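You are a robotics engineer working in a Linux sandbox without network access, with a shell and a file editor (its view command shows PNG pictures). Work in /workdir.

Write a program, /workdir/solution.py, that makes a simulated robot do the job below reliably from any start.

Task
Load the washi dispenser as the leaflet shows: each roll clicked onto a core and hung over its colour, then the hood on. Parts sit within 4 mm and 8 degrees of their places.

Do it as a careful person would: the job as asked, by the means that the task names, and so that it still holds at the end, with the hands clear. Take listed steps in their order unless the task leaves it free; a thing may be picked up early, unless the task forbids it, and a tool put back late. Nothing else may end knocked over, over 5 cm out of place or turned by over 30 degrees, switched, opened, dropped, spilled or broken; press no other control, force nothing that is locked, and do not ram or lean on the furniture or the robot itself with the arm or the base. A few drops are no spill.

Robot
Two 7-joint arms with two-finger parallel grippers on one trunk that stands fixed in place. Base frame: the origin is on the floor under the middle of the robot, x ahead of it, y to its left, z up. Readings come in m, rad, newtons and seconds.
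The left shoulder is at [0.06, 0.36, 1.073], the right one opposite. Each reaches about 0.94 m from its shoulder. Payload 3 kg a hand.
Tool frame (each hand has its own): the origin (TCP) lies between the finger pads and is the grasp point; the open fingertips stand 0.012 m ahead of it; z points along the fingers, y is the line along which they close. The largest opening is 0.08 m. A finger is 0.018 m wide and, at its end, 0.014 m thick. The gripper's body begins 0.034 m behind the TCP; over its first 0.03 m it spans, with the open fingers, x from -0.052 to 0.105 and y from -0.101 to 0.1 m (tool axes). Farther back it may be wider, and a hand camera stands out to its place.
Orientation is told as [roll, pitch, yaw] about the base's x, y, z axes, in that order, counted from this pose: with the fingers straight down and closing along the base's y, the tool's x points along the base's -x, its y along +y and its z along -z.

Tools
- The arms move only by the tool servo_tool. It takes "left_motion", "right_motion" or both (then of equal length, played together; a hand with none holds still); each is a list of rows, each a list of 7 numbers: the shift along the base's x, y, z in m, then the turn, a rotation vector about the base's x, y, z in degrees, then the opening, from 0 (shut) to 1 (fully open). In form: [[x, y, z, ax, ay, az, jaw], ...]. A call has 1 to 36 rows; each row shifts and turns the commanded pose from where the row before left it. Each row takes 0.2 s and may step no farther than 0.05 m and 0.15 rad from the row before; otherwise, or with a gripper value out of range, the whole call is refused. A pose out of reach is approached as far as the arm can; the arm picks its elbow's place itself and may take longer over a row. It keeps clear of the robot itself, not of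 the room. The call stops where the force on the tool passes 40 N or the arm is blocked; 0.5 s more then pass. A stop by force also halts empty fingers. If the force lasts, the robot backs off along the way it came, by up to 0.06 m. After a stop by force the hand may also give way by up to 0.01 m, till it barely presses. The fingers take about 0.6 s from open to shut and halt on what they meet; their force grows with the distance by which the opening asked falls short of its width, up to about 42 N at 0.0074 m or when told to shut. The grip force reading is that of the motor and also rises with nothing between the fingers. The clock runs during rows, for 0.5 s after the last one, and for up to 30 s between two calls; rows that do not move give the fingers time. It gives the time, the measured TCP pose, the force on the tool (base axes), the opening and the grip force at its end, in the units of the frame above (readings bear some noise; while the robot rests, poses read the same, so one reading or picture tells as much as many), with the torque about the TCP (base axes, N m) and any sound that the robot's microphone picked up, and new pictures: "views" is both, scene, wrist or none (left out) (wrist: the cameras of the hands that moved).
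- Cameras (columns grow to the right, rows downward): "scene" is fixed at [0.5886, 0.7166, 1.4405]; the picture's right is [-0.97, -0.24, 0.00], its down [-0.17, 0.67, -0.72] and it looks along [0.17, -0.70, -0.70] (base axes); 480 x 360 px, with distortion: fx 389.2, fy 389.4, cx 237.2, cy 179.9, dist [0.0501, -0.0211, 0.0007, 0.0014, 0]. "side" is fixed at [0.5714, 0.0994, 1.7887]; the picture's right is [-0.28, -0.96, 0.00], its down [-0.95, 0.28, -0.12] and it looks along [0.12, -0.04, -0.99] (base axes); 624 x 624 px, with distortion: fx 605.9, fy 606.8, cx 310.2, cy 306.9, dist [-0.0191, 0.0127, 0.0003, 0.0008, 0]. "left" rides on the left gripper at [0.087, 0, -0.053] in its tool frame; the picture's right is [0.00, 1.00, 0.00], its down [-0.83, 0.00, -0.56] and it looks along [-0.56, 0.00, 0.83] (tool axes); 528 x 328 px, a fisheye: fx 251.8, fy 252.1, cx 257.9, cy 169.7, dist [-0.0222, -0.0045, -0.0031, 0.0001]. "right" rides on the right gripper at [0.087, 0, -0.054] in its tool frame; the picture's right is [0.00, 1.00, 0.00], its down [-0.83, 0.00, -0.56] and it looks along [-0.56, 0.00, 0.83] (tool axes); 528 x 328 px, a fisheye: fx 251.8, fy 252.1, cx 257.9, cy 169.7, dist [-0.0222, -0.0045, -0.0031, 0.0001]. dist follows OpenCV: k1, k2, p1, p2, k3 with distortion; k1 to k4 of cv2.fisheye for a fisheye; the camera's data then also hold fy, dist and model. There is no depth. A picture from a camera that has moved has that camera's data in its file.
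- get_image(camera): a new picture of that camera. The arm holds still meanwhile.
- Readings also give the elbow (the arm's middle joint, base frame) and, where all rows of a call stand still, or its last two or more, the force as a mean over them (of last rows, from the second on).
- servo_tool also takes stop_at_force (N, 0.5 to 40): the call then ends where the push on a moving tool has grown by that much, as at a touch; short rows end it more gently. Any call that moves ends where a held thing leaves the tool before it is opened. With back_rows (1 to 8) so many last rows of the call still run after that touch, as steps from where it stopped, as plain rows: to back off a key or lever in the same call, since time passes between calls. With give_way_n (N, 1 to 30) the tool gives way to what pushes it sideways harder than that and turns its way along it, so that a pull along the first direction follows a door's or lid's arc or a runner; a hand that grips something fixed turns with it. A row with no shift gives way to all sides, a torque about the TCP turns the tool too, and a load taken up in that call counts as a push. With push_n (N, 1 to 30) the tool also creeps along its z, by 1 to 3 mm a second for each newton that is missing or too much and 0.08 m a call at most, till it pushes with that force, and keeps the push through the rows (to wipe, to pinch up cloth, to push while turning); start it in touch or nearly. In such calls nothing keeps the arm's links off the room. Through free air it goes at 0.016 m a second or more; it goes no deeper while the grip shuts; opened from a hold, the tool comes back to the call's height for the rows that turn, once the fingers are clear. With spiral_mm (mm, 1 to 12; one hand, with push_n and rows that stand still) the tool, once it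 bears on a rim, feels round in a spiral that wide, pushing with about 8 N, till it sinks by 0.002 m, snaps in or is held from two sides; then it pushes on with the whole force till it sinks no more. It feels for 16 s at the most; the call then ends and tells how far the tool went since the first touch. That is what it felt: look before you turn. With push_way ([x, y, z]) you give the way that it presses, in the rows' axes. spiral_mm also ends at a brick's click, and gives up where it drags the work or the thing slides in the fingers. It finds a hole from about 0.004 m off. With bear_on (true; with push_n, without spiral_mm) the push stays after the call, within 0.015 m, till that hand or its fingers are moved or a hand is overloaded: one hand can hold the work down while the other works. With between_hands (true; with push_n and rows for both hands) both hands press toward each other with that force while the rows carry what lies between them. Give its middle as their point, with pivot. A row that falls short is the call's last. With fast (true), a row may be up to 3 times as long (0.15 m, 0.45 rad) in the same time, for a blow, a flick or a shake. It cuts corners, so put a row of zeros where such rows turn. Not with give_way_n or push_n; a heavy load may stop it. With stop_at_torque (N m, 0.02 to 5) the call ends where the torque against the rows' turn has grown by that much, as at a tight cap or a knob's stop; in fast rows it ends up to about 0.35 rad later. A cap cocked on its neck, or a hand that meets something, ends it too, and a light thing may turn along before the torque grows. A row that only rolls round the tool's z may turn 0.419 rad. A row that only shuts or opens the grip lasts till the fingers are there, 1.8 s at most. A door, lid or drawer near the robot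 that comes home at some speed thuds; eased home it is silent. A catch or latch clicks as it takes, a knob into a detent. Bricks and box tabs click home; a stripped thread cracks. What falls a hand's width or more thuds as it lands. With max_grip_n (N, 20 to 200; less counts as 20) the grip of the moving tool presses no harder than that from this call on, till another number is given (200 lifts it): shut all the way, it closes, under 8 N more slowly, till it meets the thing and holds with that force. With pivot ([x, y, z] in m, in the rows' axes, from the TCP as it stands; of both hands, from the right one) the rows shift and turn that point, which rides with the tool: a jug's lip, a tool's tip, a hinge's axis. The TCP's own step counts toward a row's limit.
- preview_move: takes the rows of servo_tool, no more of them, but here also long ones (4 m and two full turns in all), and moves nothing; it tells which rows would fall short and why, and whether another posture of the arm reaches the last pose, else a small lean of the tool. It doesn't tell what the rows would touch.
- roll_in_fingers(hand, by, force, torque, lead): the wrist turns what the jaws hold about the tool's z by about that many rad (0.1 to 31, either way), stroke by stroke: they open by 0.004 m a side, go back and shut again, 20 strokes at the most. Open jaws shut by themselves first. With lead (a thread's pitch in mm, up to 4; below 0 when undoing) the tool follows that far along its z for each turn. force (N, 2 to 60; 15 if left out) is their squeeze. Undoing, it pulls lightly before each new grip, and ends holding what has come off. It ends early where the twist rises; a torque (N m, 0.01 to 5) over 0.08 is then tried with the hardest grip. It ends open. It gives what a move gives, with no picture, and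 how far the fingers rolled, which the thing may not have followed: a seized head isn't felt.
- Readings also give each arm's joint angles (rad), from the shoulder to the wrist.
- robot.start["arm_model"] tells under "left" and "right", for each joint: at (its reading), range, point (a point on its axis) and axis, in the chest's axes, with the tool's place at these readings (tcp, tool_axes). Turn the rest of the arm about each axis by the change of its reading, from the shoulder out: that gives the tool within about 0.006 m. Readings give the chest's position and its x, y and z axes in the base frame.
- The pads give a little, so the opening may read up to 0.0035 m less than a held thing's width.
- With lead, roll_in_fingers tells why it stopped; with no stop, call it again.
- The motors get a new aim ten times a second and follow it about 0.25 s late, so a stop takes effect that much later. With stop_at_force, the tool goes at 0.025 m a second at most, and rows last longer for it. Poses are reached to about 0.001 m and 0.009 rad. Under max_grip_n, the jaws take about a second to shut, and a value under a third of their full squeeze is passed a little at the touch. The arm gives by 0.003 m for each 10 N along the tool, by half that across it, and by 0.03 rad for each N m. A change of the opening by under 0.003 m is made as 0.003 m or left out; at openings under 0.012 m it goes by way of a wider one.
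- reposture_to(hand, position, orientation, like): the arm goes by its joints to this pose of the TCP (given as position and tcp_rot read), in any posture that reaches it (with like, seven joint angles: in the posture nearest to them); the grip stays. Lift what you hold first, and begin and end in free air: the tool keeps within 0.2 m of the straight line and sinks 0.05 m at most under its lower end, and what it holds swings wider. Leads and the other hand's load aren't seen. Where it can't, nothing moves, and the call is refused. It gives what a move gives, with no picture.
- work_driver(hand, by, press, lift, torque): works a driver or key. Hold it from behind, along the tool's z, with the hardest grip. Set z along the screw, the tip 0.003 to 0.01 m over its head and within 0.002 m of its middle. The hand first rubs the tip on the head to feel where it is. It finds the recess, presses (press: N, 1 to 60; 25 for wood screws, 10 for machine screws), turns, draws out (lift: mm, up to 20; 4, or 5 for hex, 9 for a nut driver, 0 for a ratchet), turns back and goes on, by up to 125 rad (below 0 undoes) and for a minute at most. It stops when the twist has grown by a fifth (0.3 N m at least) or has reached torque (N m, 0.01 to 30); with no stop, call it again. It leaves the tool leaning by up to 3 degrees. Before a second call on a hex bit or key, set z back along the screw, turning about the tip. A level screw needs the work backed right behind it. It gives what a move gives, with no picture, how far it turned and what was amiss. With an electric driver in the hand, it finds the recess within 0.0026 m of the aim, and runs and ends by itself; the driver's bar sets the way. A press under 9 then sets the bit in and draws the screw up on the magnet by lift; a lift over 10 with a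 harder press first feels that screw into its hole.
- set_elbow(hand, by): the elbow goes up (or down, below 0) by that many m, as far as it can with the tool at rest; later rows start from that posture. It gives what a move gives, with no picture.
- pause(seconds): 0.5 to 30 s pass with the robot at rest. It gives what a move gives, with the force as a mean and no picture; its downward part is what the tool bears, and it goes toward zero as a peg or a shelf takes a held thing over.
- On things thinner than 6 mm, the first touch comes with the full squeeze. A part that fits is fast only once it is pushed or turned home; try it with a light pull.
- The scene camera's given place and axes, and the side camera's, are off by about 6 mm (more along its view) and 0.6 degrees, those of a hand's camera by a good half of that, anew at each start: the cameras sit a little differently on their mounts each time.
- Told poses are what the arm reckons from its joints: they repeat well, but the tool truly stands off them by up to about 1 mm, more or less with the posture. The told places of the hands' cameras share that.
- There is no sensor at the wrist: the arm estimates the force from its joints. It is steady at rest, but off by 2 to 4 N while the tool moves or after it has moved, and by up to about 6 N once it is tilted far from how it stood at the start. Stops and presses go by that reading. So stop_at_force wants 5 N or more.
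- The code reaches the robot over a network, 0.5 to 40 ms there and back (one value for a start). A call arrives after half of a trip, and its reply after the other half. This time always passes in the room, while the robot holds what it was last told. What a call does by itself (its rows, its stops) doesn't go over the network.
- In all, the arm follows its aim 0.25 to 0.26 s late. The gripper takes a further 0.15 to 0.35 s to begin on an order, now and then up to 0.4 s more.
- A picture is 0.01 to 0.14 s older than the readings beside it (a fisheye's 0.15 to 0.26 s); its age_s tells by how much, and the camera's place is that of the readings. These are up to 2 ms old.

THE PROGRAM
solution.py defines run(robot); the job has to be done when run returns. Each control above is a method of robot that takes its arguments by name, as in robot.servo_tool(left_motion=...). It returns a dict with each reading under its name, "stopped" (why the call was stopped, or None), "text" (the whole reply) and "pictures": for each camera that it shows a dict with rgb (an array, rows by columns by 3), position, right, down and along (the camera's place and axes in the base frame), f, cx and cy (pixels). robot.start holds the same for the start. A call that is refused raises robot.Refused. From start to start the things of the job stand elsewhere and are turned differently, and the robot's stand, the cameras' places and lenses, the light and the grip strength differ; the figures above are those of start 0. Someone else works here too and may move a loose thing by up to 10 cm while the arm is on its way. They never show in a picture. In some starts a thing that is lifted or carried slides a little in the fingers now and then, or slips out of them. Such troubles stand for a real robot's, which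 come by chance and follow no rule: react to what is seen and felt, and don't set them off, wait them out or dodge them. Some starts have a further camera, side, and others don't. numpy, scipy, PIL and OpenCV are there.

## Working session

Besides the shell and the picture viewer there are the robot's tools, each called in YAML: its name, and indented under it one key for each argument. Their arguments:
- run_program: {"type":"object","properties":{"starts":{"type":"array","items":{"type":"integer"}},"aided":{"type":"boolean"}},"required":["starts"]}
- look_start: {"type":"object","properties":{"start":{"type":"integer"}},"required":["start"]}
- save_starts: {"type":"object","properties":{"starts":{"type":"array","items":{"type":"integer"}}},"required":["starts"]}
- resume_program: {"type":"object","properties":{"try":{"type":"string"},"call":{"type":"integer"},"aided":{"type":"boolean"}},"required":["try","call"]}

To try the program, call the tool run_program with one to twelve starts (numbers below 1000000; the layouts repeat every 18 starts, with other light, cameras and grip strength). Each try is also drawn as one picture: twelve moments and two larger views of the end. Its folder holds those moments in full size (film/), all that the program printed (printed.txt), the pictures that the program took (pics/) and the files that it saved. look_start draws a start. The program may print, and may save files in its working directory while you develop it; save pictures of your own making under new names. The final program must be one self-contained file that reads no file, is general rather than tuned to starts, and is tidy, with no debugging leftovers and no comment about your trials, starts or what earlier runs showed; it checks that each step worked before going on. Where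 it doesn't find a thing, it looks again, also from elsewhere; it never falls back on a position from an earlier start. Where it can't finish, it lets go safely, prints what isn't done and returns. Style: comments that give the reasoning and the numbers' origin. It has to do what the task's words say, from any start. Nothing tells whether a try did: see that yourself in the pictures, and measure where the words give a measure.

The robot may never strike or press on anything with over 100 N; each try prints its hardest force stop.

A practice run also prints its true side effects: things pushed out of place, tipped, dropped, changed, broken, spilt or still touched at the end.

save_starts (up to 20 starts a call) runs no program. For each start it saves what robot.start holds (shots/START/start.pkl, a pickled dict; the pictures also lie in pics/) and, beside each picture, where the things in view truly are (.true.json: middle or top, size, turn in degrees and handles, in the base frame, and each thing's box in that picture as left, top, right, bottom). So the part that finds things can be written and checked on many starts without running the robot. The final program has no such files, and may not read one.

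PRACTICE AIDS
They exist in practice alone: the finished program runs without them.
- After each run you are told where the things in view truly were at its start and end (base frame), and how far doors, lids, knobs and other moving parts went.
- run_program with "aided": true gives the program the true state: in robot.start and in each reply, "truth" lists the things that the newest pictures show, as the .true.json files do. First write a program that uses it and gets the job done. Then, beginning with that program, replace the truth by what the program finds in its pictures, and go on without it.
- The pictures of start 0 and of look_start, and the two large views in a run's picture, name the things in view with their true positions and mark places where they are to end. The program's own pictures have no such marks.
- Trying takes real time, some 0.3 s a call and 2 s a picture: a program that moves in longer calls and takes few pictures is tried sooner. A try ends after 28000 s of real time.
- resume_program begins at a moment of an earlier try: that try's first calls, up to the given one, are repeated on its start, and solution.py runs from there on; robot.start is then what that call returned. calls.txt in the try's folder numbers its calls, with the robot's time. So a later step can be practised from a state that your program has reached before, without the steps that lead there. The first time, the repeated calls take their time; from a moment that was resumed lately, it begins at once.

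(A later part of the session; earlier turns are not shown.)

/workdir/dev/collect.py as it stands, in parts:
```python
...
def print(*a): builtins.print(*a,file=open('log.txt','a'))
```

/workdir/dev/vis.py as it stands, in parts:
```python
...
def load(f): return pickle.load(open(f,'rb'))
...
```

View /workdir/v/m8002.png

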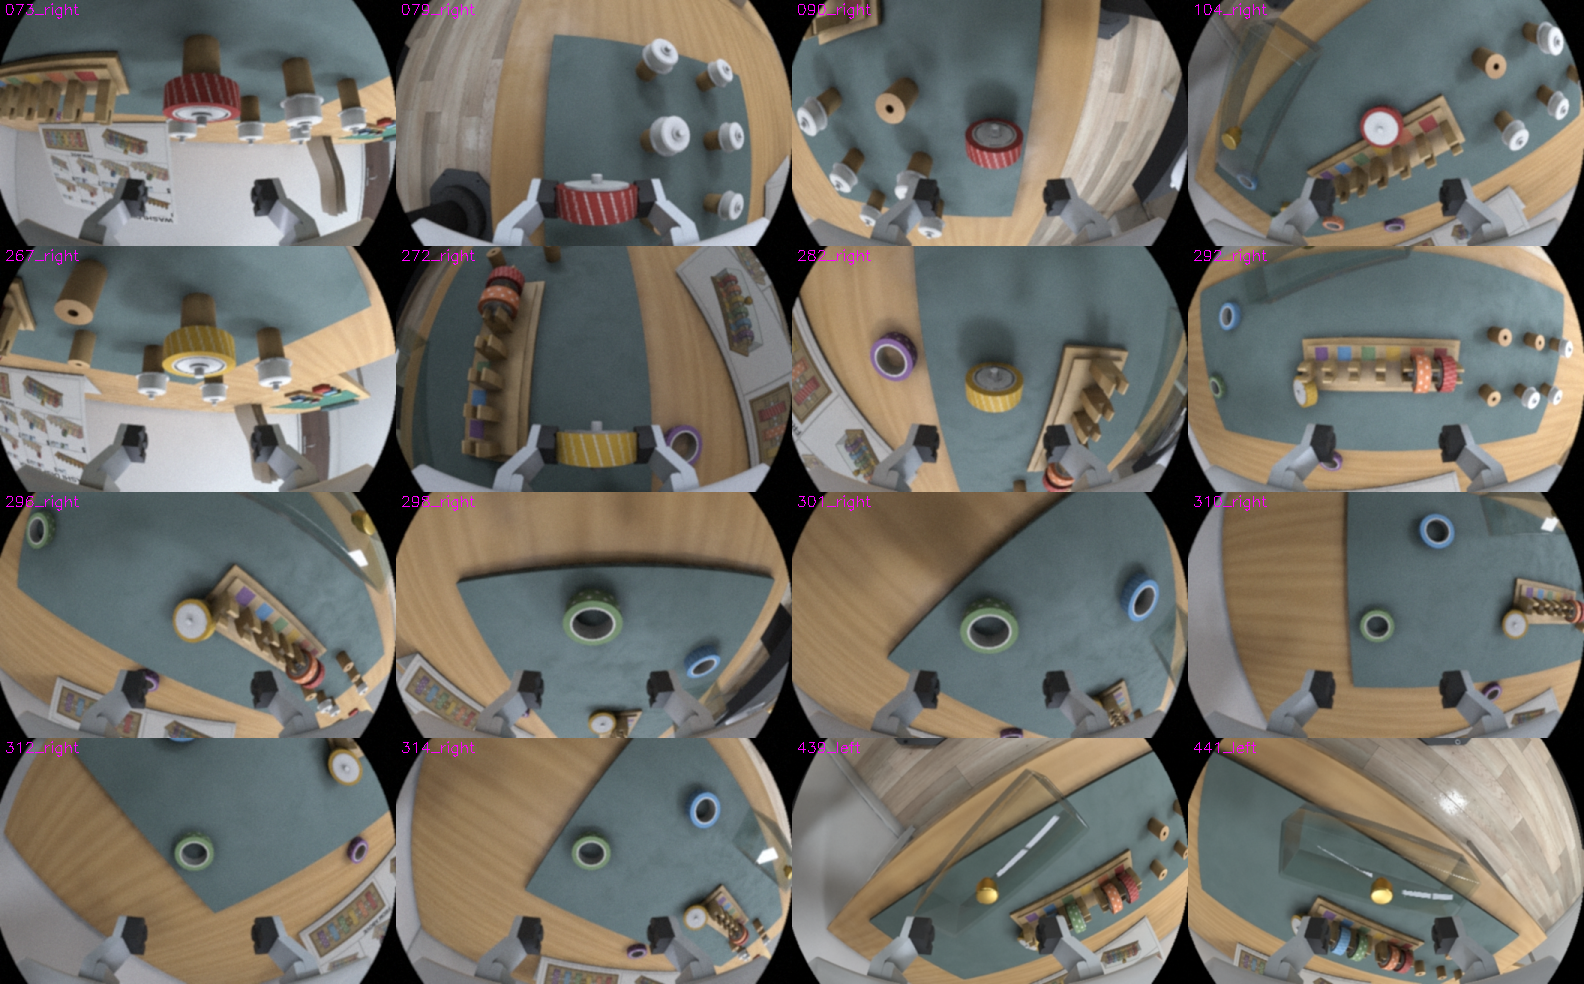

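```bash
cd /workdir; cmp solution.py runs/051_start8010/solution.py && echo "same file as ran"; grep -n -i -E "open\(|pickle|truth|imwrite|debug|TODO|print\(" solution.py; python - <<'E'
import glob,json,os,numpy as np
from PIL import Image, ImageDraw
tiles=[]
for d in sorted(glob.glob('runs/051_start*')):
    hits=[]
    for f in sorted(glob.glob(d+'/pics/*.json')):
        b=os.path.basename(f)
        if 'true' in b or not('left' in b or 'right' in b) or int(b[:3])<45: continue
        j=json.load(open(f))
        if abs(j['along'][2]+np.cos(np.radians(15)))<0.004 and abs(j['position'][2]-0.747-0.26*np.cos(np.radians(15)))<0.012:
            hits.append(b[:-5]); tiles.append((d[-4:]+' '+b[:-5],f[:-5]+'.png'))
    print(d[-4:],hits)
W,H,C=330,205,5
M=Image.new('RGB',(C*W,H*((len(tiles)+C-1)//C)))
for i,(t,f) in enumerate(tiles):
    im=Image.open(f).convert('RGB').resize((W,H)); ImageDraw.Draw(im).text((4,4),t,fill=(255,0,255)); M.paste(im,(i%C*W,i//C*H))
M.save('v/searches051.png')
E
```

```text
same file as ran
1779:        print(f"Not finished: {reason}. Not in place: {', '.join(undone)}.")
7017 []
8000 []
8001 []
8002 []
8003 []
8004 []
8005 []
8006 []
8007 []
8008 []
8009 []
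8010 []Traceback (most recent call last):
    fh = fp.fileno()
         ^^^^^^^^^
AttributeError: '_idat' object has no attribute 'fileno'

During handling of the above exception, another exception occurred:

Traceback (most recent call last):
  File "<stdin>", line 17, in <module>
ValueError: cannot write empty image
```

View /workdir/v/searches051.png

```text
The path /workdir/v/searches051.png does not exist. Please provide a valid path.
```

```bash
cd /workdir; python - <<'E'
import glob,json,os,numpy as np
from PIL import Image, ImageDraw
ref=[json.load(open(f'runs/051_start8002/pics/{n}_right.json')) for n in ('102','292','310')]
print([(j['along'],j['position']) for j in ref])
tiles=[]
for d in sorted(glob.glob('runs/051_start*')):
    hits=[]
    for f in sorted(glob.glob(d+'/pics/*.json')):
        b=os.path.basename(f)
        if 'true' in b or not('left' in b or 'right' in b) or int(b[:3])<45: continue
        j=json.load(open(f))
        if abs(j['along'][2]-ref[1]['along'][2])<0.005 and abs(j['position'][2]-ref[1]['position'][2])<0.008:
            hits.append(b[:-5]); tiles.append((d[-4:]+' '+b[:-5],f[:-5]+'.png'))
    print(d[-4:],hits)
W,H,C=330,205,5
M=Image.new('RGB',(C*W,H*((len(tiles)+C-1)//C)))
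for i,(t,f) in enumerate(tiles):
    im=Image.open(f).convert('RGB').resize((W,H)); ImageDraw.Draw(im).text((4,4),t,fill=(255,0,255)); M.paste(im,(i%C*W,i//C*H))
M.save('v/searches051.png')
E
```

```text
[([0.3293, 0.0005, -0.9443], [0.5097, 0.1738, 0.9898]), ([0.3308, 0.0039, -0.9436], [0.5702, 0.0805, 0.9896]), ([0.329, 0.0008, -0.9443], [0.5923, -0.2353, 0.9901])]
7017 ['351_left', '358_left']
8000 ['091_right', '209_right', '281_right', '420_right', '427_right']
8001 ['050_left', '208_left']
8002 ['102_right', '152_left', '292_right', '310_right']
8003 ['391_left']
8004 ['115_right', '167_left']
8005 []
8006 ['274_left']
8007 []
8008 ['283_left', '300_left']
8009 []
8010 ['133_left', '248_left', '267_left']
```

View /workdir/v/searches051.png

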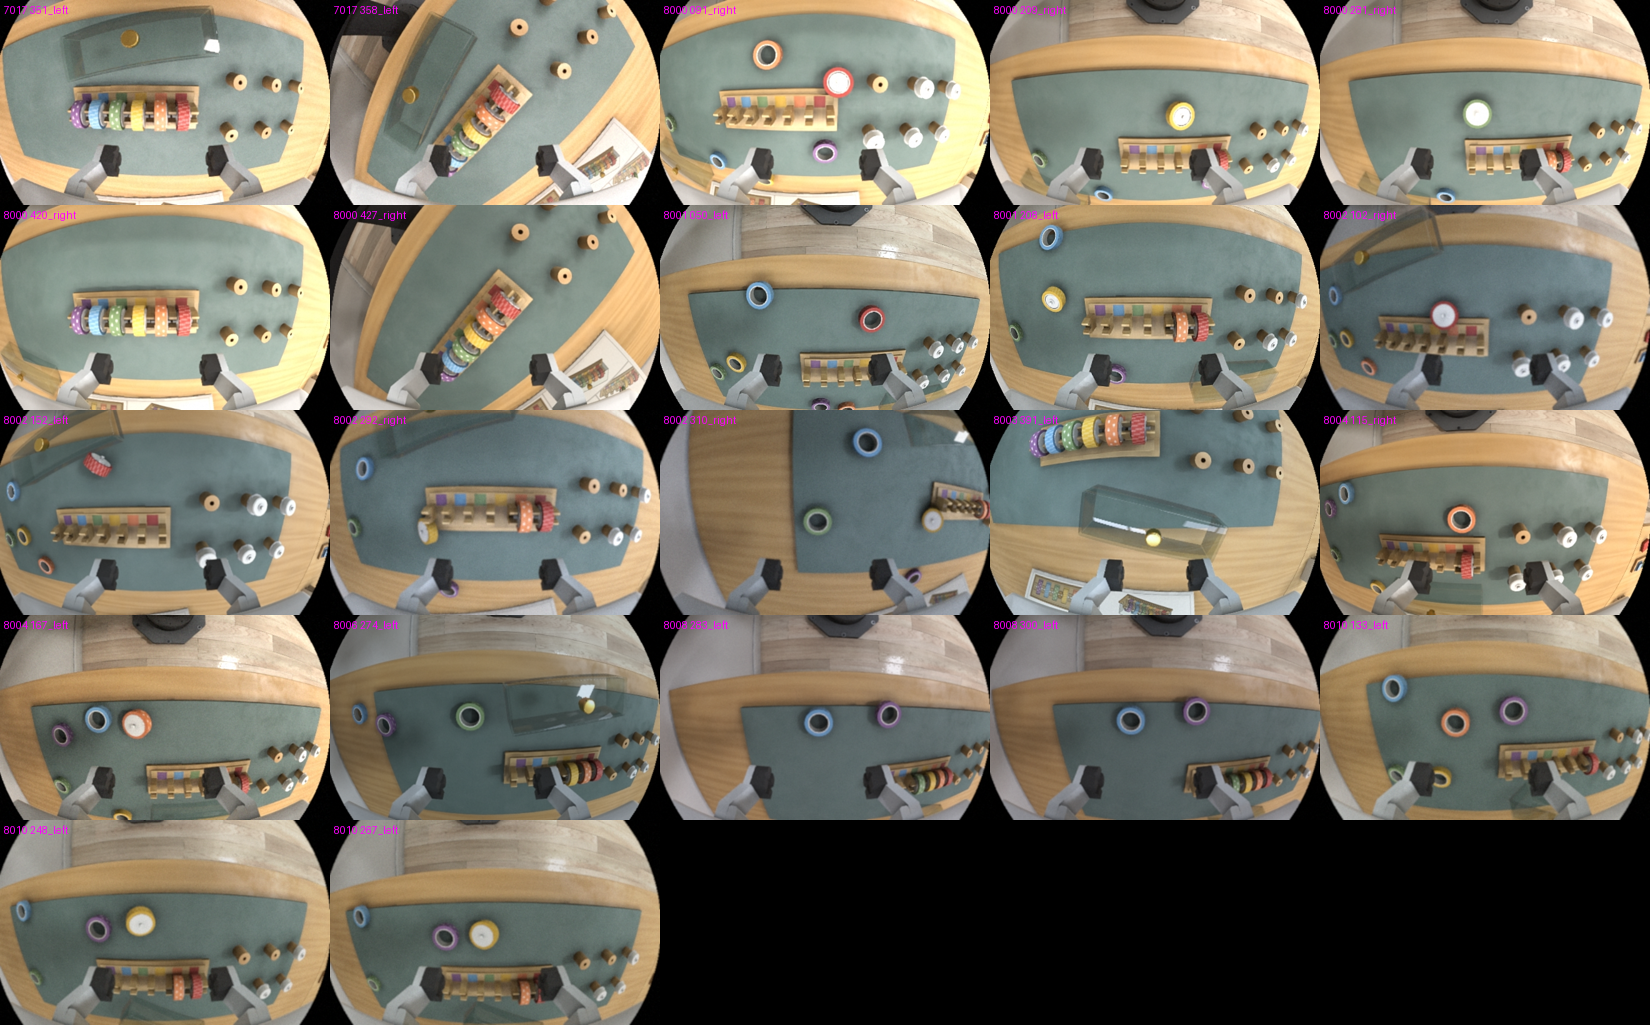

